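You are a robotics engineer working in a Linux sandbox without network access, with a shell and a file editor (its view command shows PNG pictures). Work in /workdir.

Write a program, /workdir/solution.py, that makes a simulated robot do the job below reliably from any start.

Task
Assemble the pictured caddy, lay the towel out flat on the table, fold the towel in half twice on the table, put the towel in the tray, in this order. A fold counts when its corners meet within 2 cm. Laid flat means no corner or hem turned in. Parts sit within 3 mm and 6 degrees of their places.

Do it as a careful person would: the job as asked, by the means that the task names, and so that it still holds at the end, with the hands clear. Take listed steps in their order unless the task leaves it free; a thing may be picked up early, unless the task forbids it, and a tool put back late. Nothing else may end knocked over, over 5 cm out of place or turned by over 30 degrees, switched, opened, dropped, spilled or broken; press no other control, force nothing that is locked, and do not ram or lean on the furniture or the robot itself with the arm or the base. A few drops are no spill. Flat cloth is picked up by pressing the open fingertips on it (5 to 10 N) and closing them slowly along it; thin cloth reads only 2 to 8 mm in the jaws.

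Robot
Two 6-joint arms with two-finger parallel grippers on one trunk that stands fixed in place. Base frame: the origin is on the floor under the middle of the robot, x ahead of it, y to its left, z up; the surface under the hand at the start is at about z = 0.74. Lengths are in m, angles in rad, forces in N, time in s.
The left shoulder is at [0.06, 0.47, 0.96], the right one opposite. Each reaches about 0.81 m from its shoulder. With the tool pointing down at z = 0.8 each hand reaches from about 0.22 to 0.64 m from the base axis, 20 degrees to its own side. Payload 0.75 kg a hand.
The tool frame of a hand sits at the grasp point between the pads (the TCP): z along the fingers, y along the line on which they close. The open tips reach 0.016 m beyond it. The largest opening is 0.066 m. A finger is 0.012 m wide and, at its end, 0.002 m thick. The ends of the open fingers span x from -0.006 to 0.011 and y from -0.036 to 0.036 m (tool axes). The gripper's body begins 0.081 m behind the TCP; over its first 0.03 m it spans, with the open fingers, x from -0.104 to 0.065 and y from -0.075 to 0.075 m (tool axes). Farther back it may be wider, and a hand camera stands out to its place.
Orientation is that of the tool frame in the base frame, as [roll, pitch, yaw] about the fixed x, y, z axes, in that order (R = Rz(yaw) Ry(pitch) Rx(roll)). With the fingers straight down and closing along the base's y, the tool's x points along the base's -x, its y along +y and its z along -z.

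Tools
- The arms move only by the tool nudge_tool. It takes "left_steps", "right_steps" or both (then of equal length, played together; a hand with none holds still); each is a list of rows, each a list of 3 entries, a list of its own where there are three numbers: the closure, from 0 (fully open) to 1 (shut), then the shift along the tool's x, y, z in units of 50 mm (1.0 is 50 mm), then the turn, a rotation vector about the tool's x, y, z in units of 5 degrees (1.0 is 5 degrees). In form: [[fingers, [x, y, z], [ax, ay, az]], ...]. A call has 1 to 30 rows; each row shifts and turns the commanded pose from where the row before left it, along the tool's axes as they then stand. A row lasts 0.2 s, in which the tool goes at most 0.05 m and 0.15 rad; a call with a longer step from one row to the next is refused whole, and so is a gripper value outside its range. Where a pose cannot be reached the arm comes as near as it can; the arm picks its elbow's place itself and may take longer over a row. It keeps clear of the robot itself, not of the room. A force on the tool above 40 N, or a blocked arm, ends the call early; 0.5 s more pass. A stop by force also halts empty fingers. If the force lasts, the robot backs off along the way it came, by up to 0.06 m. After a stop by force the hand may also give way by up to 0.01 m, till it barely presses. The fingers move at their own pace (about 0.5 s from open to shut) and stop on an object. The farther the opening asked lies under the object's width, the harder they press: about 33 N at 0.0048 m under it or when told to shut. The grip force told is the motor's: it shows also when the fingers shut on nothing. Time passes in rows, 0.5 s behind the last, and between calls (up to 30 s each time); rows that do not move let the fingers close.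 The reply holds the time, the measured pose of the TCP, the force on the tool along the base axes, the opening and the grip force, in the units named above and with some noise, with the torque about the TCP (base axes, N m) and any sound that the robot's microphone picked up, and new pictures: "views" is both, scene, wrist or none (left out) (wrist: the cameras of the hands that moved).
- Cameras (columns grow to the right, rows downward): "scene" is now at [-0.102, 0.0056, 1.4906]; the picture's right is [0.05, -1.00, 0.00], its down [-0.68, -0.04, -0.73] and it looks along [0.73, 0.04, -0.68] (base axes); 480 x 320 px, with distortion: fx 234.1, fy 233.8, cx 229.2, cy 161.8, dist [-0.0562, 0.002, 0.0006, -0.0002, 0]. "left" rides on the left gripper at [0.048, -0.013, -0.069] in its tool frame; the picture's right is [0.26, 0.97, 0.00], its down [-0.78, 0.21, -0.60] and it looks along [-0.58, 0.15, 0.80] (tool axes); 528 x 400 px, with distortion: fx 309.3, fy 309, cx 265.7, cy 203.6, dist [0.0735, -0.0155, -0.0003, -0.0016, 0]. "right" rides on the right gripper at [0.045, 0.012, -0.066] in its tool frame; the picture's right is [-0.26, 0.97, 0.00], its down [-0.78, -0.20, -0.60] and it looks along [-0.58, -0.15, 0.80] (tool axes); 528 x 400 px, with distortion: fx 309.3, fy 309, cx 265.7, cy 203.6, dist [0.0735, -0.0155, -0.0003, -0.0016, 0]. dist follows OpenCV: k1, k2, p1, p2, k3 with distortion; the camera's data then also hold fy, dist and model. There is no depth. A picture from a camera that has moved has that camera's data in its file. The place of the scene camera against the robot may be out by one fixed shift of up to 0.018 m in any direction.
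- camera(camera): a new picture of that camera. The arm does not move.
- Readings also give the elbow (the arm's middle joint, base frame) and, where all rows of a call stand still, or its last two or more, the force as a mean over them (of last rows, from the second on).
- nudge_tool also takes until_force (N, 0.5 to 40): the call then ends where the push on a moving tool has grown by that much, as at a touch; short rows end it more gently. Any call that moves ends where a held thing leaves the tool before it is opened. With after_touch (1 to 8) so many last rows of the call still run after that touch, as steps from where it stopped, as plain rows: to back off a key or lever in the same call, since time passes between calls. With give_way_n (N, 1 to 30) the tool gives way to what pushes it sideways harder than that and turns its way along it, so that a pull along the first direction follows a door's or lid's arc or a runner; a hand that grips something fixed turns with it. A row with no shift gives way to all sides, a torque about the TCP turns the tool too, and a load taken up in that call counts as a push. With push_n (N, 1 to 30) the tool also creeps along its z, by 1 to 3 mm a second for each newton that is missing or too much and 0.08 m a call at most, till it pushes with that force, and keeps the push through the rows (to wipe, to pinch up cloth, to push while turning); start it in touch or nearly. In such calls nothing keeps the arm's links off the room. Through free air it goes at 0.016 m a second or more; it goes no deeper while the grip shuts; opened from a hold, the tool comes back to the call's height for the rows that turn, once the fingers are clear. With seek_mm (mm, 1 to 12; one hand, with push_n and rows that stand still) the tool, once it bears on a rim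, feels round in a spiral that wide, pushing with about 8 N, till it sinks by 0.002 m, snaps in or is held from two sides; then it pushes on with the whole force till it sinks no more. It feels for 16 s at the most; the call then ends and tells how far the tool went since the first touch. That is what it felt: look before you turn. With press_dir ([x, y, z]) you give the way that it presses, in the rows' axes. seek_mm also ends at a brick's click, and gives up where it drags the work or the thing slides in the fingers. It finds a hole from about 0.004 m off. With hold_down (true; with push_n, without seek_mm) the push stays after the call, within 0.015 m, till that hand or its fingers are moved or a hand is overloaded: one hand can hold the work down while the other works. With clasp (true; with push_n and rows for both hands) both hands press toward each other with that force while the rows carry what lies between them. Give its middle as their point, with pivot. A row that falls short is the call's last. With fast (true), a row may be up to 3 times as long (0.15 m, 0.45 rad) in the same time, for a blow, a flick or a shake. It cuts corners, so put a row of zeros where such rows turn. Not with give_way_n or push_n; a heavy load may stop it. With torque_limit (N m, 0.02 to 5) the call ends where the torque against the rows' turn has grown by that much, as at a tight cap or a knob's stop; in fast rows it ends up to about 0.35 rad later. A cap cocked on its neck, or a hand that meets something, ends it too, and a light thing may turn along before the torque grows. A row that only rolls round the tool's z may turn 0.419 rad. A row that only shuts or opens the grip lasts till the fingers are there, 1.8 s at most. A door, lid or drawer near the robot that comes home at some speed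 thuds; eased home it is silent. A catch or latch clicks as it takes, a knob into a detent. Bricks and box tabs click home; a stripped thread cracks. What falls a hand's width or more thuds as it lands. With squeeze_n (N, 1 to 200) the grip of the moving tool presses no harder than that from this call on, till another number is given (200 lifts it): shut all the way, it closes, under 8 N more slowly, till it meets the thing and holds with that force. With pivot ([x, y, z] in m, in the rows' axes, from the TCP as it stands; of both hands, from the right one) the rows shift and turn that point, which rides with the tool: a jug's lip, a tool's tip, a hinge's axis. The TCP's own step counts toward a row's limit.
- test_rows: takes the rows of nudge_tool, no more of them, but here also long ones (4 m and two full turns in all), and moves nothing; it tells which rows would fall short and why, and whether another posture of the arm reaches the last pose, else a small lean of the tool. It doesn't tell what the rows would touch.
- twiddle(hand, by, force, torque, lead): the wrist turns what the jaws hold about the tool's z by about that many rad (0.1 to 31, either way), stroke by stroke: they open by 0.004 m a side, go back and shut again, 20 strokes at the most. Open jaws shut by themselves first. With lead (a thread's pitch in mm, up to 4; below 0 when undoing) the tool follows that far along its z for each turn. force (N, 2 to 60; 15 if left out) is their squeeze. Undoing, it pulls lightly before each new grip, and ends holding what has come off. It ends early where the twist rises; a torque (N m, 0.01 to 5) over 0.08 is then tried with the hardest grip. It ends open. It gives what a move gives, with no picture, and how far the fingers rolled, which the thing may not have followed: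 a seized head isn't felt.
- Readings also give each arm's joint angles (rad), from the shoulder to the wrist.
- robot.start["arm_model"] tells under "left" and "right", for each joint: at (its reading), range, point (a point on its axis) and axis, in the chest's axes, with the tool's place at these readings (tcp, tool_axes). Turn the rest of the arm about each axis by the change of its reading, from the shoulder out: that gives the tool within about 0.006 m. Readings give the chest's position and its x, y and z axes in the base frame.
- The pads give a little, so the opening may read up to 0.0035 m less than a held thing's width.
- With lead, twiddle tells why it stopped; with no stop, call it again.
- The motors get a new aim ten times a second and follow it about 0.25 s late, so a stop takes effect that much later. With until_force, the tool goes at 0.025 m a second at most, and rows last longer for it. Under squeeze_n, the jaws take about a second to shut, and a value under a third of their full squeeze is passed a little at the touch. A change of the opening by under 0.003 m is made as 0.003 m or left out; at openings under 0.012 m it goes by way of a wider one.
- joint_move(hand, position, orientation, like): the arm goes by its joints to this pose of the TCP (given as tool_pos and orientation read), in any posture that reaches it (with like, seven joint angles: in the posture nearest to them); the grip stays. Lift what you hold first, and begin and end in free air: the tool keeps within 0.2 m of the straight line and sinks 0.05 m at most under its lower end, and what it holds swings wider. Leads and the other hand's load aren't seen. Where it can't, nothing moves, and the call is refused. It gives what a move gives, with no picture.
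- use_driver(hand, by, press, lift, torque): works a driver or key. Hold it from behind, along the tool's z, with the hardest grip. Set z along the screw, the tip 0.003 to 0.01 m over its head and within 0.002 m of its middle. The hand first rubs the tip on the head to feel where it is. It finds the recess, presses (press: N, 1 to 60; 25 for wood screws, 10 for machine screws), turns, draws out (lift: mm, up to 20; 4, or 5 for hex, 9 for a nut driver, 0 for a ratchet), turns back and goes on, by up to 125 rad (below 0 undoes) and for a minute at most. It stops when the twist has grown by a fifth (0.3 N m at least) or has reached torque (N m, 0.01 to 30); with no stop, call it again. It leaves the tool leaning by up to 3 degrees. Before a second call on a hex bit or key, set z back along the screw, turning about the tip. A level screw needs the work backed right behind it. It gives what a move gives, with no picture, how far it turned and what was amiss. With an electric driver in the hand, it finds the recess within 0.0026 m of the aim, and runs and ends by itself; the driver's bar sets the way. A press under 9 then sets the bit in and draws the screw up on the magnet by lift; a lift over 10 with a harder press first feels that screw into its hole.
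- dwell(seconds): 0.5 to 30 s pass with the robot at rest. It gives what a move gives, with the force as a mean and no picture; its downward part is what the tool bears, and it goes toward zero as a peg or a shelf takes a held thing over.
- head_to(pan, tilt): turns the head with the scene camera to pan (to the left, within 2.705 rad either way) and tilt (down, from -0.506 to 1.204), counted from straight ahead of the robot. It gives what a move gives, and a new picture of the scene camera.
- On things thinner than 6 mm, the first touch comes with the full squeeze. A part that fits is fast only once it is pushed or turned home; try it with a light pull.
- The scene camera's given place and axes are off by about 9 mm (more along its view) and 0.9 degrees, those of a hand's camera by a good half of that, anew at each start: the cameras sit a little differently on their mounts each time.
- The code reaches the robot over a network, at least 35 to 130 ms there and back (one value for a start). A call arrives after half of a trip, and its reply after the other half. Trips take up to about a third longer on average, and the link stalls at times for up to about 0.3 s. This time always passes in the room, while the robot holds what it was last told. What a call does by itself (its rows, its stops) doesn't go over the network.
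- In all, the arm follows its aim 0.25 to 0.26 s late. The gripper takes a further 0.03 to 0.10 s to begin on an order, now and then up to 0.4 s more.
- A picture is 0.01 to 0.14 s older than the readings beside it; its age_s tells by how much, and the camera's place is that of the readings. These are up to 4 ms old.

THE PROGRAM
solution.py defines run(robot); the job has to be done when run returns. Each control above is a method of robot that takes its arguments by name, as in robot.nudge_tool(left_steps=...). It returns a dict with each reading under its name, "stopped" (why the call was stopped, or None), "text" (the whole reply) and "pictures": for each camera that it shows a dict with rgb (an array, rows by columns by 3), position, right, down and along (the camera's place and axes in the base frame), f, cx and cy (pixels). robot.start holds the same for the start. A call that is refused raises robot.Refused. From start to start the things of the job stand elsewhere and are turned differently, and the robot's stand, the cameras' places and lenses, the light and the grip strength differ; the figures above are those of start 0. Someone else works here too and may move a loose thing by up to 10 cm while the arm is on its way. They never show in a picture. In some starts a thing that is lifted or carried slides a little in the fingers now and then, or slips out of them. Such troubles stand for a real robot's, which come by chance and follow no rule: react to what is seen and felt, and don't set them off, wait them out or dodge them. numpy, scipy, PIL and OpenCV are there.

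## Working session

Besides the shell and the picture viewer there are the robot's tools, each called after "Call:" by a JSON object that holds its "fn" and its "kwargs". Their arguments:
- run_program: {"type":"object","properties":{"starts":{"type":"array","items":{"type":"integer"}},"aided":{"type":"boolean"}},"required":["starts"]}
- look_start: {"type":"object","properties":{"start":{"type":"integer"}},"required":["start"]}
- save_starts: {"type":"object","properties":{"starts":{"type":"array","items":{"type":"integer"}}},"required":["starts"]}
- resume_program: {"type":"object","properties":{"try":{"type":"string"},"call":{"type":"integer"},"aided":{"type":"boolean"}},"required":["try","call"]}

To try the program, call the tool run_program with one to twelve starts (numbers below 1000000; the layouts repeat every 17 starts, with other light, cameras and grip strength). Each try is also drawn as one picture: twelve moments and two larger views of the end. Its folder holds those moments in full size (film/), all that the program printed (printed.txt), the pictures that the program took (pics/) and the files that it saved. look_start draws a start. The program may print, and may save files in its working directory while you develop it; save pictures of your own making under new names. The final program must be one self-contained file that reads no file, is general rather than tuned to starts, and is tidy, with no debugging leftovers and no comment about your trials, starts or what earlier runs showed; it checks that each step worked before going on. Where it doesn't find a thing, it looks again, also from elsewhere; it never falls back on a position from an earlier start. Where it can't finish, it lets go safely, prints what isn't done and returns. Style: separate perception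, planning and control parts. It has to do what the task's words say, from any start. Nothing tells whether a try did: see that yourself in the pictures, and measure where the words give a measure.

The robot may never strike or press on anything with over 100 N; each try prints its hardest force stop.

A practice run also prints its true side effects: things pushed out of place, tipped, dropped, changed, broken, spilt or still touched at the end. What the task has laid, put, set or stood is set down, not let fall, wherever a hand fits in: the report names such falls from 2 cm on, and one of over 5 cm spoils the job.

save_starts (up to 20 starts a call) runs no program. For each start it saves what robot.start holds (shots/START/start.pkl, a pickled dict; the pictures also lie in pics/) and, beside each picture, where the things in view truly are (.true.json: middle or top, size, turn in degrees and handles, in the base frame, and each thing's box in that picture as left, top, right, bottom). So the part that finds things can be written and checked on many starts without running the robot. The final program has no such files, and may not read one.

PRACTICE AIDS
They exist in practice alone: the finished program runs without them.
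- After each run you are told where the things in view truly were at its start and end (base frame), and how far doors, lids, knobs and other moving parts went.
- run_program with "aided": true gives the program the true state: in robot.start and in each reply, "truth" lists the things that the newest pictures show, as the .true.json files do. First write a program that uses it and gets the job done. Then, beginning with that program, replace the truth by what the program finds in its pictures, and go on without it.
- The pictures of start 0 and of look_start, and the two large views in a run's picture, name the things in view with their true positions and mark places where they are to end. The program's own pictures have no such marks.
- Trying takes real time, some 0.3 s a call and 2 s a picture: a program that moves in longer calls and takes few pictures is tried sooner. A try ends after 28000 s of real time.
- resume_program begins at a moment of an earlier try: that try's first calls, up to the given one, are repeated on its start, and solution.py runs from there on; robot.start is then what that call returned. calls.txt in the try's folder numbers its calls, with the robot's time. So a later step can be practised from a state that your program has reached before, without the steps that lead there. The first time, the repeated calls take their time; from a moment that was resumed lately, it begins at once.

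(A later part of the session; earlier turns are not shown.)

```bash
cd /workdir; sed -n 420,499p src/54_towel.py; cat src/50_task.py; cat src/32_lane.py; cat dev/exp/w8.py; cat dev/tw.py; cat dev/wrap.py
```

```text
        self.turn_round(sheet, spots, goal, (rotation, pointing_down(1.3)))

    def turn_packet(self, sheet):
        """Turns the twice folded towel so that its open long side lies near the robot."""
        goal = self.lane.at(0.075, max(0.1, 0.085 - self.lane.frame[1, 3]))
        self.turn_round(sheet, ([-0.08, 0.055], [0.045, -0.055]), goal, (pointing_down(1.3), pointing_down(1.3, 0.5, 1.3)), 0.08)

    def slide_tray(self, goal):
        """Slides the tray sideways to a place, with the open fingers against its left wall."""
        for _ in range(2):
            tray, shift = self.place.tray, goal - self.place.tray.place
            if abs(shift[1]) < 0.02:
                return
            wall, way = apply(tray.pose(), [0, TRAY_SIZE[1] / 2, 0.012]), unit(shift)
            start, end = wall - 0.022 * way, wall + shift - 0.008 * way
            route = [start + 0.05 * UP, start, end, end - 0.012 * way, end - 0.012 * way + 0.05 * UP]
            rotation = pointing_down(tray.yaw + np.pi / 2)
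            self.rig.play(self.right.plan().swing(self.right.plan().reach(route[0], rotation), 0.25, opening=OPENING))
            carry(self.rig, {self.right: route[1:]}, 0.06, {self.right: [rotation] * 4})
            self.survey()

    def handy_place(self):
        """The nearest place for the tray at which the left hand gets over its right half."""
        self.facing, tray = LEFTWARD, self.place.tray.pose()
        pair = apply(tray, [[-0.112, -0.04, 0.19], [0.088, -0.04, 0.19]])
        shifts = np.outer(np.arange(0, 0.16, 0.01), [-0.1, 1, 0])
        return tray[:3, 3] + next((shift for shift in shifts if self.within_reach(pair + shift)), shifts[-1])

    def put_in_tray(self, sheet):
        """Lifts the folded towel by its open long side, turns it along the tray, swings its closed
        side over to the tray's right wall and lays it down from there."""
        self.take_side(sheet.outline, [FOUR_EDGES] * 3, LEFTWARD)
        tray, span, height = self.place.tray.pose(), self.span - 0.002, TOWEL_WIDTH / 2 + 0.03
        ahead, middle = self.lane.local((self.left.tips + self.right.tips) / 2)
        self.carry_both(self.along([(ahead + 0.025, 0.07), (ahead + 0.08, height)], middle, span), 0.1)

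        def over(y, z):
            """Places over the tray, as near to these as both hands get."""
            pairs = ([apply(tray, [side * span / 2 - 0.012, each, z]) for side in (-1, 1)] for each in np.arange(y, y + 0.12, 0.005))
            if (pair := next(filter(self.within_reach, pairs), None)) is None:
                raise Failure("the tray is out of reach")
            return np.array(pair)

        far = over(-0.05, height)
        start = far + 0.13 * tray[:3, 1]
        self.carry_both(wheeling([arm.tips for arm in self.arms], start))
        leaning = {arm: arm.model.tool(arm.plan().reach(place, pointing_down(self.place.tray.yaw)))[:3, :3]
                   for arm, place in zip(self.arms, (start + far) / 2)}
        self.carry_both([start], first=leaning)
        self.carry_both([start, far, over(-0.05, height - 0.065), over(0.02, 0.06)], rows=(3, 1, 1, 2), fast=True, first=leaning)
        self.carry_both([over(0.045, 0.03), over(0.06, 0.012)], 0.1)
        smooth_out(self.rig, self.arms, tray[:3, 1], TABLE + 0.009)

    def within_reach(self, pair):
        yaw = bearing(pair[0] - pair[1]) - np.pi / 2
        postures = [reaching(arm.model, place, pointing_down(yaw + facing)) for arm, place, facing in zip(self.arms, pair, self.facing)]
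        return all(joints is not None and stretch(joints) < 0.59 and joints[4] > 0.3 for joints in postures)

    def advance(self, sheet, step, size):
        """Makes a step till the towel lies with a new size, as long as it keeps its old one otherwise."""
        for _ in range(3):
            try:
                step(sheet)
            except Failure as failure:
                report(failure)
                self.let_go()
            before, sheet = sheet, Sheet(self.survey())
            if sheet.measures(*size):
                return sheet
            if not sheet.measures(*before.sides[:2]):
                break
        raise Failure("the towel does not lie as it should")

    def fold_twice(self, outline):
        """Returns the sheet of the folded towel, which lies ready to be lifted."""
        sheet, long, short = Sheet(outline), TOWEL_LENGTH, TOWEL_WIDTH / 2
        for step, size in ((self.fold_sheet, (long, short)), (self.turn_strip, (short, long)),
                           (self.fold_strip, (short, long / 2)), (self.turn_packet, (long / 2, short))):
            sheet = self.advance(sheet, step, size)
        return sheet
# ======================================================================================
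# The task: getting to know the robot and the table
# ======================================================================================

def own_places(body, places):
    """Places on the table as seen from a body that stands on it."""
    return (places[..., :2] - body.place[:2]) @ rot_z(body.yaw)[:2, :2]


class Workplace:
    """What is known about the table, and the means to learn it."""

    def __init__(self, rig):
        self.rig = rig
        self.tray = self.near_edge = self.left_edge = self.leaflet = None
        rig.left.model.floor = rig.right.model.floor = self.floor

    def rest(self, *arms, **changes):
        away = [arm for arm in arms if np.abs(arm.joints - resting_posture(arm.side)).max() > 0.1]
        if away:
            self.rig.play(*[arm.plan().swing(resting_posture(arm.side), 0.3, **changes) for arm in away])

    def covers(self, places):
        """Whether these places lie within the table's edges."""
        near, left = (own_places(edge, places)[..., 0] for edge in (self.near_edge, self.left_edge))
        return (near < -0.004) & (left < -0.007)

    def bare(self, places, margin=0.004):
        """Whether these places lie on the table, and by a margin beside the tray."""
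        return self.covers(places) & ~self.in_tray(places, -margin)

    def in_tray(self, places, margin=0.0):
        return (np.abs(own_places(self.tray, places)) < TRAY_SIZE[:2] / 2 - margin).all(-1)

    def floor(self, places):
        """The heights that are safely above the table and the tray."""
        return TABLE + (TRAY_SIZE[2] + 0.004 if self.in_tray(places, -0.05).any() else 0.012)

    def follow_tray(self, view):
        """Finds the tray anew if a view shows that it has been moved."""
        with contextlib.suppress(Failure):
            tray = spot_tray([view])
            fit([view], [tray], [8, 5, 3, 2])
            if tray.support > 0.6 and (length(tray.place - self.tray.place) > 0.008 or abs(wrap(tray.yaw - self.tray.yaw)) > 0.05):
                self.tray = tray

    def survey(self, arm, targets, low, high, count):
        postures = survey_postures(arm.model, arm.camera.pose(), targets, low, high, count)
        views = [self.rig.play(arm.plan().swing(q), look=True)[0] for q in shortest_tour(arm.joints, postures)]
        self.rest(arm)
        return views

    def calibrate(self):
        """Learns the errors of both arms and all cameras, and where the fixed things stand."""
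        self.rig.aim_head()
        for count in (9, 11, 13):
            with contextlib.suppress(Failure):
                return self.try_calibration(count)
        raise Failure("the tray and the table's edges were not found")

    def try_calibration(self, count):
        """Fits the fingers, the tray and the table's edges to so many views of each hand."""
        rig, fingers = self.rig, []
        models = rig.left.model, rig.right.model
        unknowns = [unknown for model in models for unknown in model.unknowns]
        for unknown in unknowns + [rig.camera.mount]:
            unknown.value[:] = 0
        for arm in (rig.left, rig.right):
            view = arm.look()
            fingers += [Finger(view, 1), Finger(view, -1)]
            fit([view], fingers[-2:], [40, 30, 20, 12, 6, 4, 3], calibrate=[arm.model.mount])
        self.rest(rig.left, rig.right)
        overview = rig.look()
        self.tray = tray = spot_tray([overview])
        near, left = spot_table_edges([overview])
        middle, corner = tray.place, np.array([near.place[0] + 0.05, left.place[1] - 0.05, TABLE])
        views = self.survey(rig.left, [middle + [0, 0.03, 0], corner, middle + [-0.08, 0.08, 0]],
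                            (0.22, middle[1] + 0.05, 0.99), (0.6, 0.45, 1.2), count)
        views += self.survey(rig.right, [middle, middle + [-0.08, -0.25, 0], middle + [-0.05, -0.12, 0]],
                             (0.25, middle[1] - 0.45, 0.99), (0.6, middle[1] + 0.05, 1.2), count)
        fit(views, [tray], [48, 40, 28], calibrate=[u for model in models for u in (model.offsets, model.stand)])
        fit(views, [tray] + fingers, [18, 10, 6], calibrate=unknowns)
        fit(views, [near, left], [36, 24, 16])
        fit(views, [tray, near, left] + fingers, [14, 9, 6, 4, 3, 2, 2], calibrate=unknowns)
        landmarks = [body.fixed() for body in (tray, near, left)]
        scan([overview], landmarks, rig.camera.mount, 20)
        fit([overview], landmarks, [3, 2, 2], calibrate=[rig.camera.mount])
        self.landmarks = landmarks
        if min(body.support for body in (tray, near, left)) < 0.65 or min(body.support for body in landmarks) < 0.45:
            raise Failure("the views do not agree")
        self.near_edge, self.left_edge, self.leaflet = near, left, spot_leaflet(overview)
# ======================================================================================
# Planning: where on the table the towel is worked on
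# ======================================================================================

class Lane:
    """The free table left of the tray. Its frame lies on the table's near edge and on the lane's
    right border; places in it are given as (ahead, across, height)."""

    def __init__(self, near_edge, left_edge, tray):
        corner = crossing((near_edge.place[:2], near_edge.pose()[:2, 1]), (left_edge.place[:2], left_edge.pose()[:2, 1]))
        table = pose(rot_z(near_edge.yaw - np.pi), point(corner, TABLE))
        free = -apply(inverse(table) @ tray.pose(), TRAY.solids[0])[:, 1].max()
        self.width = min(free - 0.03, max(0.505, corner[1] - 0.02))
        self.frame = table @ pose(position=(0, -self.width, 0))
        self.yaw = bearing(self.frame[:3, 0])
        self.chart = Chart((corner[0] - 0.04, corner[1] - 0.95), (corner[0] + 0.7, corner[1] + 0.04), 0.002)

    def at(self, ahead, across, height=0.0):
        return apply(self.frame, [ahead, across, height])

    def local(self, place):
        return apply(inverse(self.frame), point(place, TABLE))[:2]


def wheeling(start, end, steps=4):
    """Pairs of places that lead from one pair to another as if both hands held a rod."""
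    start, end = np.array(start), np.array(end)
    arm, angle = (start[0] - start[1]) / 2, wrap(bearing(end[0] - end[1]) - bearing(start[0] - start[1]))
    between = [(1 - share) * start.mean(0) + share * end.mean(0) + np.outer([1, -1], rot_z(share * angle) @ arm)
               for share in np.arange(1, steps) / steps]
    return between + [end]
def over(F,arm,target,off):
    with contextlib.suppress(Failure): F.rig.grip([arm],OPENING,1); peek(arm,point(target,TABLE),np.array(off))
after(Folding,'slide_tray',lambda r,s,g:note('  tray at',mm(s.place.tray.place),round(s.place.tray.yaw,2),'goal',mm(g)))
@guarded
def run(robot):
    global SWING_IN,FIRST_BITE
    LIMIT[1]=2700
    rig,w=setup(robot); S=Spreading(w); F=Folding(w); L,R=F.arms; home=w.tray.place
    SWING_IN=w.number in (12,14,16,18,22,25,27); FIRST_BITE=PLEAT if w.number in (12,13,16,20,22,27) else ONE_EDGE; note('variant',SWING_IN,FIRST_BITE)
    for attempt in range(3):
        o=S.lay_flat(attempt>0); spread('FLAT')
        try:
            sheet=F.fold_twice(o)
            over(F,L,sheet.corners.mean(0),[-.03,0,.26]); w.rest(L,R)
            F.slide_tray(F.handy_place())
            F.put_in_tray(sheet); w.rest(L,R); corners(w,'tray'); spread('TRAY'); note('  local',mm(apply(inverse(w.tray.pose()),truec())))
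            over(F,R,w.tray.place,[-.06,-.03,.32]); over(F,R,w.tray.place,[0,-.2,.2]); w.rest(L,R); F.slide_tray(home); corners(w,'end'); return
        except Failure as f: report(f); F.let_go(); spread('LOST'); F.slide_tray(home)
def truec(): return apply(W.toMine,W.rig.robot.truth['towel']['own_corners']) if 'towel' in W.rig.robot.truth else np.zeros((4,3))
def _pinched(r,rig,poses,bite):
    rig.look(); c=truec()
    for a,T in poses.items():
        a.look(); d=c-a.tips; k=np.linalg.norm(d,axis=1).argmin()
        note('  pinch #',rig.robot.n,a.side[0],mm(bite[:2]),'at',mm(fingertips(T)[:2]),'ax',round(np.degrees(bearing(T[:3,1]))),'lean',round(np.degrees(np.arccos(min(1,-T[2,2])))),'w',a.width,'c',k,mm(d[k]),[mm(x) for j,x in enumerate(d) if j!=k and length(x)<.06])
after(globals(),'pinch',_pinched)
after(Sheet,'__init__',lambda r,s,o:o.area>.03 and s.flaw<.035 and note('  sheet',mm(s.sides),'yaw',round(np.degrees(s.yaw)),'flaw',mm(s.flaw),'blunt',mm([t.bluntness for t in s.tips]),'ang',[round(np.degrees(t.angle)) for t in s.tips],'area',round(o.area/TOWEL_LENGTH/TOWEL_WIDTH,2)))
after(Hem,'__init__',lambda r,s,o,y:s.length>.3 and note('  hem',mm(s.length),'wav',mm(s.waviness),[round(np.degrees(t.angle)) for t in s.tips],s.neat,'area',round(o.area/TOWEL_LENGTH/TOWEL_WIDTH,2)))
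after(globals(),'uppermost_peak',lambda r,*a:note('  left peak on top #',W.rig.robot.n,r))
after(TowelHands,'survey',lambda r,s:corners(W,'survey',False))
after(Spreading,'trail',lambda r,s:(corners(W,'trail',False),r and note('  tail',mm(s.lane.local(r[0].place)),'dist',mm(length(r[0].place-s.left.tips[:2])),'angle',round(np.degrees(r[0].angle)))))
after(Spreading,'lay_diagonal',lambda r,s,m:corners(W,'diagonal',False))
after(Spreading,'upper_peak',lambda r,s,o:note('  peak',mm(r.place),round(np.degrees(r.angle))))
after(Spreading,'free_corner',lambda r,s,o:note('  free',mm(r[0].place),round(np.degrees(r[0].angle)),round(r[0].roughness*1000,1)))
def report(f): note('RETRY #',W.rig.robot.n,f,'<-',' '.join(x.name for x in traceback.extract_tb(f.__traceback__) if x.name!='new'))
after(Spreading,'fling_flat',lambda r,s,x:note('MOVE fling',mm(x)))
after(Spreading,'turn_hem_in',lambda r,s,x:note('MOVE turn',mm(x)))
_so=smooth_out
def smooth_out(rig,arms,out,level):
    corners(W,'  before wipe'); note('   tips',[mm(a.tips-[0,0,TABLE]) for a in arms]); _so(rig,arms,out,level)
def spread(tag):
    c=truec(); D=np.linalg.norm(c[:,None]-c[None],axis=2); note(tag,'#',W.rig.robot.n,'t',round(W.rig.reading['t']),pairs(),W.rig.robot.truth.get('towel',{}).get('lies_open'))
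after(TowelHands,'slide_corner',lambda r,s,a,c:note('MOVE slide',a.side,mm(s.lane.local(c))))
after(Spreading,'fetch',lambda r,s,o:note('MOVE fetch'))
after(Spreading,'hang',lambda r,s:note('  hang',mm([r,s.span]),s.left.read('ft_force').round().tolist()))
after(Outline,'far_corners',lambda r,s,g,y:([a.look() for a in (W.rig.left,W.rig.right)],note('  far #',W.rig.robot.n,mm(r),'guess',mm(g),'true',mm(truec()[:,:2]))))
after(Workplace,'follow_tray',lambda r,s,v:(s.tray is not getattr(s,'old',s.tray) and note('TRAY MOVED',s.tray.place,s.old.place),setattr(s,'old',s.tray)))
after(Folding,'advance',lambda r,s,sh,step,size:spread('DONE '+step.__name__))
def pairs():
    c=truec(); return {f'{i}{j}':mm([length(c[i,:2]-c[j,:2]),length(c[i]-c[j])]) for i in range(4) for j in range(i) if length(c[i]-c[j])<.12}
import pickle, time, traceback, os
np.set_printoptions(precision=4,suppress=True,linewidth=200)
def note(*a):
    with open('notes.txt','a') as f: print(*a,file=f)
LIMIT=[1e9,1e9]; T0=time.time()
class Log:
    def __init__(s,robot):
        s.r=robot; s.Refused=robot.Refused; s.start=robot.start; s.n=0; s.truth={}; s.f=open('log.pkl','wb'); s.put('start',{},robot.start)
    def put(s,n,k,r):
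        pickle.dump((n,k,r),s.f); s.f.flush()
        for t in r.get('truth',[]): s.truth[t['name']]=t
    def __getattr__(s,n):
        def f(**k):
            t=time.time(); r=getattr(s.r,n)(**k); r['wall']=time.time()-t; s.n+=1; s.put(n,k,r)
            if r.get('t',0)>LIMIT[0] or time.time()-T0>LIMIT[1]: raise RuntimeError('time limit')
            if r.get('stopped'): note('  stop #',s.n,r['stopped'][:70])
            return r
        return f
def guarded(fn):
    def run(robot):
        cv2.setNumThreads(1); t=time.time()
        try: fn(Log(robot))
        except Exception as e: note(traceback.format_exc()); print('EXC',repr(e)[:100])
        note('wall',round(time.time()-t),'cpu',round(time.process_time()))
    return run
def unknowns_of(rig): return rig.left.model.unknowns+rig.right.model.unknowns+[rig.camera.mount]
def save_state(w,key):
    rig=w.rig; pickle.dump(([u.value for u in unknowns_of(rig)],[b.pose() for b in (w.tray,w.near_edge,w.left_edge)],w.toMine,rig.camera.seat,rig.camera.wood),open(key,'wb'))
def load_state(w,key):
    rig=w.rig; vals,poses,w.toMine,rig.camera.seat,rig.camera.wood=pickle.load(open(key,'rb'))
    for u,v in zip(unknowns_of(rig),vals): u.value[:]=v
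    w.tray,w.near_edge,w.left_edge=[Body(s,p) for s,p in zip((TRAY,TABLE_EDGE,TABLE_EDGE),poses)]
def setup(robot,fresh=False):
    global W
    num=os.getcwd().split('start')[-1]; key='/workdir/dev/cache/h%s.pkl'%num; k0='/workdir/dev/cache/start_%s.pkl'%num; now=robot.start
    if now['t']>0: robot.start=pickle.load(open(k0,'rb'))
    else: pickle.dump(now,open(k0,'wb'))
    rig=Rig(robot); W=w=Workplace(rig); rig.reading.update(now); w.number=int(num)
    for a in (rig.left,rig.right): a.opening=0. if a.read('gripper_force')>3 or a.width<.001 else min(a.width+.0003,OPENING)
    if os.path.exists(key) and not fresh:
        if now['t']==0: rig.aim_head(); w.rest(rig.left,rig.right)
        load_state(w,key); w.leaflet=Body(LEAFLET,pickle.load(open(key+'l','rb'))) if os.path.exists(key+'l') else spot_leaflet(rig.look())
    else:
        w.calibrate(); note('cal',[round(b.support,2) for b in (w.tray,w.near_edge,w.left_edge)])
        R=rot_z(w.near_edge.yaw-np.pi); w.toMine=np.eye(4); t=robot.truth.get('tray') or robot.truth.get('towel tray')
        if t: w.toMine=pose(R,w.tray.place-R@point(t.get('centre') or t['top'],TABLE))
        save_state(w,key); pickle.dump(w.leaflet.pose(),open(key+'l','wb'))
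    return rig,w
def corners(w,tag='',look=True):
    if 'towel' not in w.rig.robot.truth: return note(tag,'#',w.rig.robot.n)
    if look: w.rig.look()
    t=w.rig.robot.truth['towel']; c=apply(w.toMine,t['own_corners'])
    note(tag,'#',w.rig.robot.n,'t',round(w.rig.reading['t']),((c-[0,0,TABLE])*1000).round().astype(int).tolist(),'open',t.get('lies_open'),'top',t['top_z'])
    return c
def after(owner,name,fn):
    old=owner[name] if isinstance(owner,dict) else getattr(owner,name)
    def new(*a,**k):
        r=old(*a,**k); fn(r,*a,**k); return r
    if isinstance(owner,dict): owner[name]=new
    else: setattr(owner,name,new)
mm=lambda x:np.round(np.array(x)*1000).astype(int).tolist()
```

```bash
cd /workdir; cat src/24_cloth.py; cat src/30_planning.py
```

```text
# ======================================================================================
# Perception: the towel
# ======================================================================================

CLOTH = TABLE + 0.002  # height of flat cloth
TOWEL_LENGTH, TOWEL_WIDTH = 0.468, 0.33


def redness(view):
    """Above 0 on the towel's red checks, however the light is tinted."""
    return view.tones[..., 0] - view.tones[..., 1] * WHITE[0] / WHITE[1] - 0.14


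def clothness(view, chart, bare):
    """0 on the wood, 1 on the towel, whose red and white checks are both bluer than the wood.
    Both levels are taken from where the view shows the bare cells of a chart."""
    blue = view.tones[..., 1] / WHITE[1]
    levels, count = chart.merge([view], [blue], CLOTH)
    seen, checks = bare & (count > 0), shrunk(chart.merge([view], [redness(view)], CLOTH)[0] > 0, 1)
    cloth = levels[seen & ~checks & grown(checks & seen, round(0.008 / chart.cell))]
    cloth = max(np.median(cloth), 0.65) if len(cloth) else 1.0
    wood = levels[seen & (levels < cloth - 0.4)]
    wood = np.median(wood) if len(wood) else cloth - 0.8
    return np.clip((blue - wood) / (cloth - wood), 0, 1)


def fit_line(points):
    """A point on the best line through the points, its direction and their scatter round it."""
    middle = points.mean(0)
    _, spread, axes = np.linalg.svd(points - middle, full_matrices=False)
    return middle, axes[0] * np.sign(axes[0] @ (points[-1] - points[0])), spread[1] / np.sqrt(len(points))


def crossing(first, second):
    """Where two lines, each a point and a direction, meet."""
    steps = np.linalg.lstsq(np.column_stack([first[1], -second[1]]), second[0] - first[0], rcond=None)[0]
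    return first[0] + steps[0] * first[1]


class Tip:
    """A point of the towel's outline, with the heading from it into the cloth."""

    def __init__(self, contour, index, reach):
        sides = [contour[(index + way * np.arange(reach // 6, reach)) % len(contour)] for way in (1, -1)]
        lines = [fit_line(side) for side in sides]
        self.place = contour[index]
        self.bluntness = length(crossing(*lines) - self.place)
        if self.bluntness < 0.006:
            self.place = crossing(*lines)
        self.inward = bearing(lines[0][1] + lines[1][1])
        self.angle = float(np.arccos(np.clip(lines[0][1] @ lines[1][1], -1, 1)))
        self.roughness = max(line[2] for line in lines)

    def inside(self, depth):
        return self.place + depth * heading(self.inward)[:2]


class Outline:
    """The towel's outline on a chart of the table, as far as the views show it."""

    STEP = 0.001  # distance between the points of the contour

    def __init__(self, views, chart, table):
        """`table` tells which places lie on the table, and at which of them it is bare."""
        top, bare = table.covers(chart.xy), table.bare(chart.xy)
        share, count = chart.merge(views, [clothness(view, chart, bare) for view in views], CLOTH, least=True)
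        self.red = chart.merge(views, [redness(view) for view in views], CLOTH)[0]
        self.chart, self.known = chart, (count > 0) & bare
        checks = shrunk(self.red > 0, 1) & top
        red = grown(checks, round(0.054 / chart.cell))
        beyond_sheen = grown(shrunk(share > 0.78, round(0.002 / chart.cell)), round(0.006 / chart.cell))
        cloth = np.where(self.known, red, shrunk(red, round(0.05 / chart.cell))) & top & beyond_sheen & (share > 0.5)
        cloth |= grown(checks, 1) & grown(cloth, round(0.012 / chart.cell)) & top
        found, labels = cv2.connectedComponents(np.uint8(cloth))
        red_areas = np.bincount(labels[self.red > 0], minlength=found + 1)[1:] * chart.cell**2
        if red_areas.max() < 0.0001:
            raise Failure("the towel is not in view")
        self.mask = labels == 1 + red_areas.argmax()
        border = max(cv2.findContours(np.uint8(self.mask), cv2.RETR_EXTERNAL, cv2.CHAIN_APPROX_NONE)[0], key=len)
        border = gaussian_filter1d(np.float32(chart.places(border[:, 0])), 1.0, axis=0, mode="wrap")
        self.area = cv2.contourArea(border)
        closed = np.vstack([border, border[:1]])
        run = np.r_[0, np.cumsum(np.linalg.norm(np.diff(closed, axis=0), axis=1))]
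        self.contour = np.stack([np.interp(np.arange(0, run[-1], self.STEP), run, c) for c in closed.T], -1)
        self.sure = lookup(shrunk(np.pad(self.known, 1), 2)[1:-1, 1:-1], chart.cells(self.contour))

    def tip_at(self, index, reach=0.035):
        return Tip(self.contour, index, round(reach / self.STEP))

    def tips(self, reach=0.035, widest=2.2):
        """The points at which the outline turns outward through less than the angle `widest`."""
        count, steps = len(self.contour), round(reach / self.STEP)
        ahead, behind = (unit(np.roll(self.contour, way * steps * 2 // 3, 0) - self.contour) for way in (-1, 1))
        angles = np.arccos(np.clip((ahead * behind).sum(1), -1, 1))
        convex = lookup(self.mask, self.chart.cells(self.contour + unit(ahead + behind) * reach / 4))
        angles[~convex] = np.pi
        sharpest = angles == minimum_filter1d(angles, steps, mode="wrap")
        sure = minimum_filter1d(self.sure, steps, mode="wrap")
        return [self.tip_at(i, reach) for i in range(count) if sharpest[i] and sure[i] and angles[i] < widest]

    def tip_toward(self, outward, near=None, within=0.06):
        """The point of the outline that lies farthest along a heading, of those near a place."""
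        usable = np.ones(len(self.contour), bool)
        if near is not None:
            usable = self.sure & (np.linalg.norm(self.contour - near[:2], axis=1) < within)
        if not usable.any():
            raise Failure("the towel is not where it was seen")
        return self.tip_at(np.where(usable, self.contour @ heading(outward)[:2], -np.inf).argmax(), 0.04)

    def border(self, inner, inward):
        """Where the line through a place with the heading `inward` comes onto the cloth."""
        places = inner[:2] + np.arange(0.02, -0.07, -self.STEP / 2)[:, None] * heading(inward)[:2]
        covered = np.flatnonzero(lookup(self.mask, self.chart.cells(places)))
        return places[covered[-1]] if len(covered) else inner[:2]

    def edge(self, middle, outward, half_length, within=0.035):
        """The straight edge that faces `outward` and passes near `middle`, fitted over
        `half_length` to either side."""
        ahead, across = heading(outward)[:2], heading(outward + np.pi / 2)[:2]
        offsets = self.contour - middle[:2]
        close, points = np.abs(offsets @ ahead) < within, []
        for station in np.arange(-half_length, half_length, 0.003):
            column = np.flatnonzero(close & (np.abs(offsets @ across - station) < 0.0015))
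            if len(column) and self.sure[index := column[(offsets[column] @ ahead).argmax()]]:
                points.append(self.contour[index])
        if len(points) < 8:
            raise Failure("an edge of the towel is hidden")
        return fit_edge(np.array(points))

    def corner(self, near, outward, sideways):
        """Where the two edges that face these headings would meet if the corner lay quite flat."""
        first, second = heading(outward)[:2], heading(sideways)[:2]
        tip = self.tip_toward(bearing(first + second), near).place
        with contextlib.suppress(Failure):
            corner = crossing(self.edge(tip - 0.05 * second, outward, 0.03), self.edge(tip - 0.045 * first, sideways, 0.025))
            if length(corner - tip) < 0.025:
                return corner
        return tip

    def far_corners(self, guesses, yaw):
        """The left and right end of the edge that faces a heading; one of them may be hidden."""
        ahead, width = heading(yaw)[:2], length(guesses[0] - guesses[1])
        edge = self.edge(guesses.mean(0), yaw, width / 2 - 0.02, 0.05)
        leftward, found = edge[1] * np.sign(edge[1] @ (guesses[0] - guesses[1])), []
        for side, guess in zip((1, -1), guesses):
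            with contextlib.suppress(Failure):
                below = crossing(edge, (guess, ahead)) - 0.04 * ahead
                beside, _, _ = self.edge(below, yaw + side * np.pi / 2, 0.028, 0.05)
                end = edge[0] + (beside - edge[0]) @ leftward * leftward
                found.append(end - side * leftward * width / 2)
        if not found:
            raise Failure("the towel's far corners are hidden")
        return np.mean(found, 0) + np.outer([1, -1], leftward) * width / 2

    def stripes(self, region, angle):
        """How clearly the checks in a region run along and across a heading."""
        inner = np.float32(shrunk(self.mask, 3))
        red = self.red - cv2.GaussianBlur(self.red * inner, (0, 0), 10) / (cv2.GaussianBlur(inner, (0, 0), 10) + 1e-3)
        region, energy = np.float32(region) * inner, 0.0
        for way in (angle, angle + np.pi / 2):
            kernel, step = np.zeros((35, 35), np.float32), np.round(17 * heading(way)[1::-1]).astype(int)
            cv2.line(kernel, 17 - step, 17 + step, 1)
            along, share = (cv2.filter2D(image, -1, kernel / kernel.sum()) for image in (red * region, region))
            energy += (along[share > 0.9]**2).sum() / ((share > 0.9).sum() + 1)
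        return energy


def fit_edge(points):
    """The line through most of the points."""
    line = fit_line(points)
    for _ in range(3):
        distances = np.abs((points - line[0]) @ [line[1][1], -line[1][0]])
        line = fit_line(points[distances <= max(np.percentile(distances, 70), 0.002)])
    return line


class Sheet:
    """The towel seen as a quadrangle. Its corners are in the order near left, near right, far
    right, far left; `flaw` is the farthest that the outline lies from the quadrangle's sides."""

    def __init__(self, outline):
        contour = outline.contour
        box = cv2.boxPoints(cv2.minAreaRect(np.float32(contour))).astype(float)
        box = np.array(sorted(box, key=lambda corner: (bearing(corner - box.mean(0)) - np.pi / 2) % (2 * np.pi)))
        sides = unit(np.roll(box, -1, 0) - box)
        self.tips = [outline.tip_toward(bearing(outward)) for outward in np.roll(sides, 1, 0) - sides]
        self.corners = np.array([outline.corner(tip.place, bearing(before), bearing(-after))
                                 for tip, before, after in zip(self.tips, np.roll(sides, 1, 0), sides)])
        self.sides = np.linalg.norm(np.roll(self.corners, -1, 0) - self.corners, axis=1)
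        self.yaw = bearing(self.corners[[0, 3]].mean(0) - self.corners[[1, 2]].mean(0)) - np.pi / 2
        polygon = np.float32(self.corners * 1000)
        self.flaw = max(abs(cv2.pointPolygonTest(polygon, tuple(p * 1000), True)) for p in contour[::4]) / 1000
        self.outline = outline

    def measures(self, across, ahead, tolerance=0.028):
        """Whether it is a rectangle of about this size."""
        return np.abs(self.sides - [across, ahead] * 2).max() < tolerance and self.flaw < tolerance

    @property
    def flat(self):
        """Whether it is the whole towel, with no corner or hem turned in."""
        return (self.measures(TOWEL_LENGTH, TOWEL_WIDTH, 0.019) and (self.sides > [TOWEL_LENGTH - 0.013, TOWEL_WIDTH - 0.013] * 2).all()
                and all(abs(tip.angle - np.pi / 2) < 0.45 and tip.bluntness < 0.0115 for tip in self.tips))


class Hem:
    """The near side of a towel that is spread out somehow: its left and right corner, and how far
    it strays from a straight line between them."""

    def __init__(self, outline, yaw):
        self.tips = [outline.tip_toward(yaw + side * 2.4) for side in (1, -1)]
        self.corners = np.array([tip.place for tip in self.tips])
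        self.length = length(self.corners[0] - self.corners[1])
        across = unit(self.corners[0] - self.corners[1])
        stations, depths = ((outline.contour - self.corners[1]) @ way for way in (across, [across[1], -across[0]]))
        samples = np.arange(0.015, max(self.length - 0.01, 0.06), 0.01)
        edge = [depths.min(where=np.abs(stations - station) < 0.005, initial=0.5) for station in samples]
        self.waviness = float(np.ptp(edge - np.polyval(np.polyfit(samples, edge, 2), samples)))

    @property
    def neat(self):
        return (abs(self.length - TOWEL_LENGTH) < 0.03 and self.waviness < 0.015
                and all(abs(tip.angle - np.pi / 2) < 0.55 for tip in self.tips))


def uppermost_peak(outline, left, right):
    """Whether of two peaks of a towel that lies doubled along its diagonal the left one belongs
    to the upper layer: where the layers overlap, the checks then run along its hem."""
    way = np.sign(np.cos(left.inward))
    hems = left.inward - way * left.angle / 2, right.inward + way * right.angle / 2
    notch = crossing((left.place, heading(hems[0])[:2]), (right.place, heading(hems[1])[:2]))
    offsets = outline.chart.xy - notch
    overlap = ((offsets @ heading(hems[0] + way * np.pi / 2)[:2] > 0) & (offsets @ heading(hems[1] - way * np.pi / 2)[:2] > 0)
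               & (np.linalg.norm(offsets, axis=2) < 0.16))
    return outline.stripes(overlap, hems[0]) > outline.stripes(overlap, hems[1])
# ======================================================================================
# Planning: postures from which to look and to grasp
# ======================================================================================

def feasible(plan, *arguments):
    """Whether a planning function finds what it is asked for."""
    with contextlib.suppress(Failure):
        return plan(*arguments) is not None
    return False


def resting_posture(side):
    """Folded back over the arm's own stand, out of the scene camera's view of the work."""
    return np.array([0.45 if side == "left" else -0.6, -0.75, 1.85, 0.0, 1.75, 0.0])


def gaze(eye_in_tool, eye, target, roll):
    """A tool pose whose camera stands at `eye` and shows the target in the part of its picture
    that the fingers leave free. With roll 0 the fingers close across the base's x axis."""
    sight = unit(eye_in_tool[:3, :3] @ [0.0, -0.33, 1.0])
    start = pointing_down(roll)
    wanted = unit(np.asarray(target) - eye)
    axis = np.cross(start @ sight, wanted)
    rotation = turn(unit(axis) * np.arctan2(length(axis), start @ sight @ wanted)) @ start
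    return pose(rotation, eye - rotation @ eye_in_tool[:3, 3])


def clear_of_stand(joints):
    """Whether the fingers and the gripper keep their distance from the plate and the post under the shoulder."""
    x, y, z = apply(forward(joints), [[0, 0, -0.01], [-0.02, 0, -0.125]]).T
    plate = np.hypot(np.maximum(x - 0.067, 0), np.maximum(z + 0.177, 0))
    post = np.hypot(np.maximum(np.hypot(x, y) - 0.04, 0), np.maximum(z + 0.08, 0))
    return (np.minimum(plate, post) > [0.122, 0.157]).all()


def overhead_postures(model, eye_in_tool, target, height):
    """Two postures, rolled as far apart as is easy, that look straight down at a target."""
    postures = [model.solve(gaze(eye_in_tool, point(target, height), target, roll)) for roll in np.arange(-3, 3, 0.2)]
    postures = sorted((joints for joints in postures if comfortable(joints) and abs(joints[5]) < 1.7), key=lambda joints: joints[5])
    if not postures:
        raise Failure("no posture from which to look down")
    return [postures[0], postures[-1]]


def comfortable(joints):
    """Whether a posture exists and keeps the wrist away from its singular and end positions."""
    return (joints is not None and joints[4] > 0.3 and abs(joints[3]) < 1.5 and abs(joints[5]) < 2.7
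            and (joints[2] < 1.7 or clear_of_stand(joints)))


def survey_postures(model, eye_in_tool, targets, low, high, count):
    """Postures, as different as can be, that look at the targets from within a box."""
    random = np.random.default_rng(0)
    found = []
    for attempt in range(1500):
        which = attempt % len(targets)
        eye = random.uniform(low, high)
        sight = targets[which] - eye
        tool = gaze(eye_in_tool, eye, targets[which], random.uniform(-2.4, 2.4))
        joints = model.solve(tool)
        steep = -sight[2] > 0.6 * length(sight)
        if comfortable(joints) and abs(joints[5]) < 1.7 and steep and tool[2, 2] < -0.5:
            found.append((which, joints))
    chosen = []
    for turn_number in range(count):
        options = [q for which, q in found if which == turn_number % len(targets)] or [q for _, q in found]
        if not options:
            raise Failure("no posture from which to look")
        weights = np.array([1.5, 1.5, 1.5, 1.0, 1.0, 0.6])
        chosen.append(max(options, key=lambda q: min((length((q - c) * weights) for c in chosen), default=0)))
    return chosen


def shortest_tour(start, postures):
    """The postures in an order that always goes on to the nearest."""
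    postures, tour = list(postures), [start]
    while postures:
        tour.append(postures.pop(int(np.argmin([length(q - tour[-1]) for q in postures]))))
    return tour[1:]


FINGER_ENDS = np.array([[-0.003, 0, FINGER_TIP], [0.009, 0, FINGER_TIP]])
HOUSING = np.array([[x, y, z] for x in (-0.104, 0.065) for y in (-0.075, 0.075) for z in (-0.081, -0.111)])


def fingertips(tool):
    """The place between the fingertips, at the height of their lowest end."""
    ends = apply(tool, FINGER_ENDS)
    return point(ends.mean(0), ends[:, 2].min())


def clears(model, tool):
    """Whether the gripper's body stays above what stands on the table."""
    corners = apply(tool, HOUSING)
    return (corners[:, 2] > model.floor(corners)).all()


def stretch(joints):
    return length(links(joints)[1][1])


def upright_yaw(tool):
    """The yaw that the tool has once its fingers are swung straight down."""
    axis = np.cross(tool[:3, 2], -UP)
    return bearing(-turn(unit(axis) * np.arctan2(length(axis), -tool[2, 2])) @ tool[:3, 0])


def pinch_pose(model, options, z=TABLE, tilt=0.0, sweep=0.0, like=None, least_lean=-0.75):
    """The easiest pose with the fingertips on the level z, for one of the options (cost, place,
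    heading from the outer to the inner finger). `tilt` lowers the outer finger, `sweep` is
    the way that the hand goes as it shuts; the yaw stays within a quarter turn of `like`."""
    found = []
    for cost, place, axis in options:
        for yaw, lean in itertools.product((axis + np.pi / 2, axis - np.pi / 2), np.arange(least_lean, 0.96, 0.05)):
            if like is not None and abs(wrap(yaw - like)) > np.pi / 2:
                continue
            tipping = turn(-tilt * heading(axis + np.pi / 2))
            tool = standing(point(place, z), tipping @ pointing_down(yaw, lean, yaw))
            joints, shut = model.solve(tool), standing(point(place, z) + sweep * heading(axis), tipping @ tool[:3, :3])
            if comfortable(joints) and clears(model, tool) and all(
                    comfortable(model.solve(each)) for each in (shifted(tool, 0.04 * UP), shut, shifted(shut, -sweep * heading(axis)))):
                found.append((cost + abs(lean) + 0.15 * abs(joints[5]) + 12 * max(0, stretch(joints) - 0.57), tool))
    if not found:
        raise Failure("a place on the towel is out of reach")
    return min(found, key=lambda entry: entry[0])[1]


def standing(place, rotation):
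    """The tool pose that has the fingertips at a place."""
    return pose(rotation, place - fingertips(pose(rotation)))


def backed_off(model, tool, distance):
    """A posture from which the hand's camera sees the place of the fingertips of a pose."""
    for back in (distance, 0.75 * distance, 0.5 * distance):
        joints = model.solve(tool @ pose(position=(back / 3, 0, -back)))
        if comfortable(joints):
            return joints
    return model.solve(shifted(tool, 0.04 * UP))


def swerves(axis, widest):
    """Headings round a wanted one, each with a cost that grows with its distance from it."""
    return [(2 * abs(swerve), axis + swerve) for swerve in widest * np.linspace(-1, 1, 9)]


def reaching(model, place, rotation, near=None, relaxed=0.585):
    """A posture with the fingertips at a place, for which the tool leans outward from the given
    rotation no more than it takes to keep the wrist within `relaxed` of the shoulder. Near the
    table the hand also turns its slim side down."""
    outward, posture = bearing(place - model.shoulder[:3, 3]), None
    spare = np.clip(wrap(outward - upright_yaw(pose(rotation))), -0.6, 0.6)
    for lean in np.arange(0, 1.9, 0.02):
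        tools = (standing(place, turn(lean * heading(outward - np.pi / 2)) @ rot_z(share * spare) @ rotation)
                 for share in np.linspace(0, 1, 7))
        tool = next((tool for tool in tools if clears(model, tool)), None)
        joints = None if tool is None else model.solve(tool, near)
        if joints is not None and joints[4] > 0.2:
            posture = joints
            if stretch(joints) < relaxed:
                break
    return posture
```

```bash
cd /workdir; cat src/40_control.py; diff dev/src_0400/42_cloth.py src/42_cloth.py
```

```text
# ======================================================================================
# Control: moving the soft arms exactly, gripping, taking pictures
# ======================================================================================

ROW_TIME = 0.2
FRICTION = np.array([3.3, 17.0, 9.0, 3.5, 4.3, 4.5]) * 1e-3    # how far each joint trails its command
COMPLIANCE = np.array([2.1, 2.4, 1.1, 3.5, 3.5, 3.5]) * 1e-3   # rad that a joint gives per N m


def sag(joints, force):
    """How far the joints give under the arm's weight and a force on the tool."""
    axes, pivots = joint_axes(joints)
    (_, _, tool), (elbow, wrist, tcp) = links(joints)
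    loads = [(elbow / 2, -11.0 * UP, 2), ((elbow + wrist) / 2, -12.4 * UP, 3),
             (wrist + 0.08 * tool[:, 2], -11.0 * UP, 6), (tcp, force, 6)]
    torques = np.zeros(6)
    for place, load, carried_by in loads:
        torques[:carried_by] += (np.cross(place - pivots, load) * axes).sum(1)[:carried_by]
    return COMPLIANCE * torques


class Motion:
    """A planned run of one arm: for each row the joint angles, opening and force of pressing."""

    def __init__(self, arm):
        self.arm = arm
        self.steps = [(arm.joints, arm.opening, arm.press)]

    @property
    def tool(self):
        return self.arm.model.tool(self.steps[-1][0])

    def add(self, path, opening=None, press=None):
        _, old_opening, old_press = self.steps[-1]
        opening = old_opening if opening is None else opening
        press = old_press if press is None else press
        for share, joints in zip(np.linspace(0, 1, len(path) + 1)[1:], path):
            self.steps.append((joints, old_opening + share * (opening - old_opening),
                               old_press + share * (press - old_press)))
        return self

    def rows_to(self, target, speed):
        distance, angle = separation(self.tool, target)
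        return max(1, int(np.ceil(max(distance / speed, angle / 0.6) / ROW_TIME)))

    def line(self, target, speed=0.15, rows=None, **changes):
        """Goes on to a pose along a straight line."""
        start, path = self.tool, [self.steps[-1][0]]
        rows = rows or self.rows_to(target, speed)
        for share in np.linspace(0, 1, rows + 1)[1:]:
            joints = self.arm.model.solve(blend(start, target, share), path[-1])
            if joints is None:
                raise Failure(f"the {self.arm.side} arm cannot reach {target[:3, 3].round(2)}")
            path.append(joints)
        return self.add(path[1:], **changes)

    def shift(self, shift, speed=0.15, **options):
        return self.line(shifted(self.tool, shift), speed, **options)

    def swing(self, joints, speed=0.2, **changes):
        """Goes on to a posture by turning all joints evenly."""
        start = self.steps[-1][0]
        tools = [forward(q) for q in np.linspace(start, joints, 9)]
        distance, angle = np.sum([separation(a, b) for a, b in zip(tools, tools[1:])], 0)
        rows = int(np.ceil(max(distance / speed, angle / 0.6, np.abs(joints - start).max() / 0.9, 0.01) / ROW_TIME))
        return self.add(np.linspace(start, joints, rows + 1)[1:], **changes)

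    def reach(self, place, rotation, near=None, **options):
        joints = reaching(self.arm.model, place, rotation, near, **options)
        if joints is None:
            raise Failure(f"the {self.arm.side} arm cannot reach {place.round(2)}")
        return joints

    def turn_to(self, place, rotation):
        """The angle through which the tool turns on its way to a place."""
        return separation(self.tool, self.arm.model.tool(self.reach(place, rotation)))[1]

    def carry(self, place, rows, rotation):
        """Takes the fingertips straight to a place and the tool as near to a rotation as it gets there."""
        start, end, path = self.tool, self.arm.model.tool(self.reach(place, rotation)), [self.steps[-1][0]]
        for share in np.linspace(0, 1, rows + 1)[1:]:
            between = fingertips(start) + share * (place - fingertips(start))
            path.append(self.reach(between, blend(start, end, share)[:3, :3], path[-1], relaxed=FULL_STRETCH))
        return self.add(path[1:])

    def goto(self, tool, speed=0.25, **changes):
        """Swings to the posture for a pose."""
        joints = self.arm.model.solve(tool)
        if joints is None:
            raise Failure(f"the {self.arm.side} arm cannot reach {tool[:3, 3].round(2)}")
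        return self.swing(joints, speed, **changes)

    def wait(self, rows, **changes):
        return self.add([self.steps[-1][0]] * rows, **changes)

    def commands(self):
        """Poses to command, which lead the planned ones by the joints' friction and sag."""
        commands = []
        for (before, _, _), (joints, opening, press) in zip(self.steps, self.steps[1:]):
            loaded = sag(joints, press * UP)
            effort = joints - before + np.clip(sag(joints, 0 * UP) - loaded, -5e-4, 5e-4)
            lead = FRICTION * np.clip(effort / 5e-4, -1, 1)
            commands.append((self.arm.model.shoulder @ forward(joints + lead - loaded), opening))
        return commands


class Arm:
    """One arm with its gripper and camera."""

    def __init__(self, rig, side):
        self.rig, self.side = rig, side
        self.model = ArmModel(side)
        self.camera = Camera(rig.reading["pictures"][side], self.model, self.joints, self.width)
        self.opening, self.press = OPENING, 0.0
        self.command = None

    def read(self, name):
        return np.array(self.rig.reading[f"{self.side}_{name}"], float)

    @property
    def joints(self):
        stated = pose(Rotation.from_euler("xyz", self.read("orientation")).as_matrix(), self.read("tool_pos"))
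        angles = self.read("joint angles")[[0, 1, 3, 4, 5, 6]]
        if self.side == "left":
            angles *= [-1, 1, 1, -1, 1, -1]
        exact = backward(inverse(self.model.shoulder) @ stated, angles, 0.605)
        return angles if exact is None or np.abs(exact - angles).max() > 0.05 else exact

    @property
    def tool(self):
        return self.model.tool(self.joints)

    @property
    def width(self):
        return float(self.read("grip_width"))

    @property
    def tips(self):
        return fingertips(self.tool)

    @property
    def holds(self):
        return self.opening == 0 and self.width > 0.001

    def plan(self):
        return Motion(self)

    def take_over(self):
        """Makes the commanded pose known by commanding the pose at which the arm stands."""
        joints = self.joints
        self.command = self.model.shoulder @ forward(joints - sag(joints, 0 * UP))
        angles = Rotation.from_matrix(self.command[:3, :3]).as_euler("xyz")
        self.rig.call("joint_move", hand=self.side, position=self.command[:3, 3].tolist(),
                      orientation=angles.tolist(), like=self.read("joint angles").tolist())

    def row(self, command, opening):
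        step = inverse(self.command) @ command
        rotation = turn_vector(step[:3, :3])
        self.command = self.command @ pose(turn(rotation), step[:3, 3])
        return [float(np.clip(1 - opening / OPENING, 0, 1)), (step[:3, 3] / 0.05).tolist(),
                (rotation / np.radians(5)).tolist()]

    def settle(self, target, tolerance=0.0007):
        """Corrects what is left of the way to a pose."""
        for _ in range(3):
            distance, angle = separation(self.tool, target)
            if distance < tolerance and angle < 15 * tolerance:
                return
            self.rig.play(self.plan().line(target, 0.05))

    def land(self, target):
        """Comes straight down to a pose again and again, each time allowing for the last miss, till it is met."""
        aim = target
        for _ in range(4):
            error = (self.tool - target)[:3, 3] * [1, 1, 0]
            if length(error) < 0.0006:
                return
            aim = shifted(aim, -error)
            self.rig.play(self.plan().shift(0.005 * UP, rows=2).line(shifted(aim, 0.005 * UP), rows=2).line(aim, rows=3))

    def view(self, picture):
        return View(self.camera, picture, self.joints, self.width)

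    def look(self):
        return self.view(self.rig.call("camera", camera=self.side)["pictures"][self.side])


class Rig:
    """The robot: both arms and the scene camera."""

    def __init__(self, robot):
        self.robot = robot
        self.reading = dict(robot.start)
        self.camera = Camera(self.reading["pictures"]["scene"])
        self.left, self.right = Arm(self, "left"), Arm(self, "right")

    def call(self, tool, **arguments):
        try:
            reply = getattr(self.robot, tool)(**arguments)
        except self.robot.Refused as refusal:
            raise Failure(f"{tool} was refused: {refusal}") from refusal
        self.reading.update(reply)
        return reply

    def look(self):
        return View(self.camera, self.call("camera", camera="scene")["pictures"]["scene"])

    def aim_head(self):
        self.camera = Camera(self.call("head_to", pan=0.0, tilt=0.85)["pictures"]["scene"])

    def grip(self, arms, opening, rows, **options):
        """Opens or shuts the fingers evenly over some rows, while the arms keep still."""
        steps = {}
        for arm in arms:
            openings = np.linspace(max(arm.opening, arm.width), opening, rows + 1)[1:].clip(0, OPENING)
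            steps[f"{arm.side}_steps"] = [[1 - float(each) / OPENING, [0, 0, 0], [0, 0, 0]] for each in openings]
            arm.opening = opening
        if self.call("nudge_tool", **steps, **options)["stopped"]:
            self.call("nudge_tool", **{side: own[-1:] for side, own in steps.items()}, **options)
            for arm in arms:
                arm.command, arm.press = None, 0.0

    def play(self, *motions, look=False, **options):
        """Runs the motions of one or both arms together; with `look`, returns their views."""
        count = max(len(motion.steps) for motion in motions)
        tracks = []
        for motion in motions:
            if motion.arm.command is None:
                motion.arm.take_over()
            commands = motion.wait(count + 1 - len(motion.steps)).commands()
            tracks.append(commands[:-1] + commands[-2:-1] * 2 + commands[-1:])
        rows = {motion.arm: [] for motion in motions}
        for aims in zip(*tracks):
            starts = [arm.command for arm in rows]
            gaps = np.array([separation(start, aim) for start, (aim, _) in zip(starts, aims)])
            parts = max(1, int(np.ceil((gaps / [0.049, 0.147]).max() / (3 if options.get("fast") else 1))))
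            for part in range(1, parts + 1):
                for arm, start, (aim, opening) in zip(rows, starts, aims):
                    rows[arm].append(arm.row(blend(start, aim, part / parts), opening))
        for motion in motions:
            _, motion.arm.opening, motion.arm.press = motion.steps[-1]
        total = len(rows[motions[0].arm])
        for first in range(0, total, 30):
            steps = {f"{arm.side}_steps": own[first:first + 30] for arm, own in rows.items()}
            if look and first + 30 >= total:
                options["views"] = "wrist"
            reply = self.call("nudge_tool", **steps, **options)
            if reply["stopped"] or "out of reach" in reply["text"]:
                for arm in rows:
                    arm.command, arm.press = None, 0.0
                raise Stopped(f"a move ended early: {reply['stopped'] or 'it fell short'}")
        return [arm.view(reply["pictures"][arm.side]) for arm in rows] if look else None
5a6
> WIPE = 0.025            # how far the fingers wipe over an edge that they let go of
8,11c9,16
< # How a pinch is made, by the number of layers: the opening, the tilt that brings the outer finger to
< # the table, the way that the hand goes as it shuts, and the least that the jaws read with all in them.
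< Bite = collections.namedtuple("Bite", "opening tilt sweep thinnest")
< BITES = {1: Bite(0.03, 0.04, 0.0, 0.001), 2: Bite(0.032, 0.1, 0.024, 0.001), 4: Bite(0.04, 0.16, 0.028, 0.0035)}
---
> # How a pinch at an edge is made: the opening, how far the outer finger stands on the cloth, the tilt
> # that lowers that finger, the way that the hand goes as it shuts, and the least that the jaws then read.
> Bite = collections.namedtuple("Bite", "opening outer tilt sweep thinnest")
> PLEAT = Bite(0.03, 0.005, 0.0, 0.0, 0.001)
> DEEP_PLEAT = Bite(0.04, 0.012, 0.0, 0.0, 0.001)
> ONE_EDGE = Bite(0.03, -0.006, 0.02, 0.0, 0.001)
> TWO_EDGES = Bite(0.032, -0.006, 0.1, 0.024, 0.001)
> FOUR_EDGES = Bite(0.04, -0.006, 0.16, 0.028, 0.0035)
22c27,28
<         missing = {motion.arm: force + FRICTION_READING - motion.arm.read("mean force")[2] for motion in motions}
---
>         readings = {motion.arm: motion.arm.read("mean force") for motion in motions}
>         missing = {arm: force + FRICTION_READING - push[2] for arm, push in readings.items() if length(push) < 20}
42c48
< def pinch(rig, poses, layers=1):
---
> def pinch(rig, poses, bite):
45c51
<     opening, _, sweep, _ = BITES[layers]
---
>     opening, sweep = bite.opening, bite.sweep
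87c93,100
< def smooth_out(rig, arms, outward):
---
> def wiping(arm, way, level):
>     """A motion that wipes by some way just above a level, pats that and leaves it."""
>     start, rotation = point(arm.tips, level + 0.005), arm.tool[:3, :3]
>     motion = arm.plan().carry(start, 1, rotation).carry(start + way, 3, rotation).shift(-0.004 * UP, rows=1)
>     return motion.wait(1, press=4).wait(1).wait(1, press=0).carry(start + way / 2 + 0.05 * UP, 2, rotation)
> 
> 
> def smooth_out(rig, arms, outward, level):
90,95c103,106
<     routes = {}
<     for arm in arms:
<         places = [arm.tips + way * outward + 0.002 * UP for way in (0.025, 0.018, 0.01)]
<         routes[arm] = [next((place for place in places if reaching(arm.model, place, arm.tool[:3, :3]) is not None), arm.tips)]
<     carry(rig, routes, 0.05, {arm: [arm.tool[:3, :3]] for arm in arms})
<     shift_hands(rig, arms, 0.06 * UP)
---
>     motions = [next((wiping(arm, way * outward, level) for way in (WIPE, 0.018, 0.01, 0.0) if feasible(wiping, arm, way * outward, level)),
>                     arm.plan().carry(arm.tips + 0.05 * UP, 2, arm.tool[:3, :3])) for arm in arms]
>     with contextlib.suppress(Stopped):
>         rig.play(*motions)
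```

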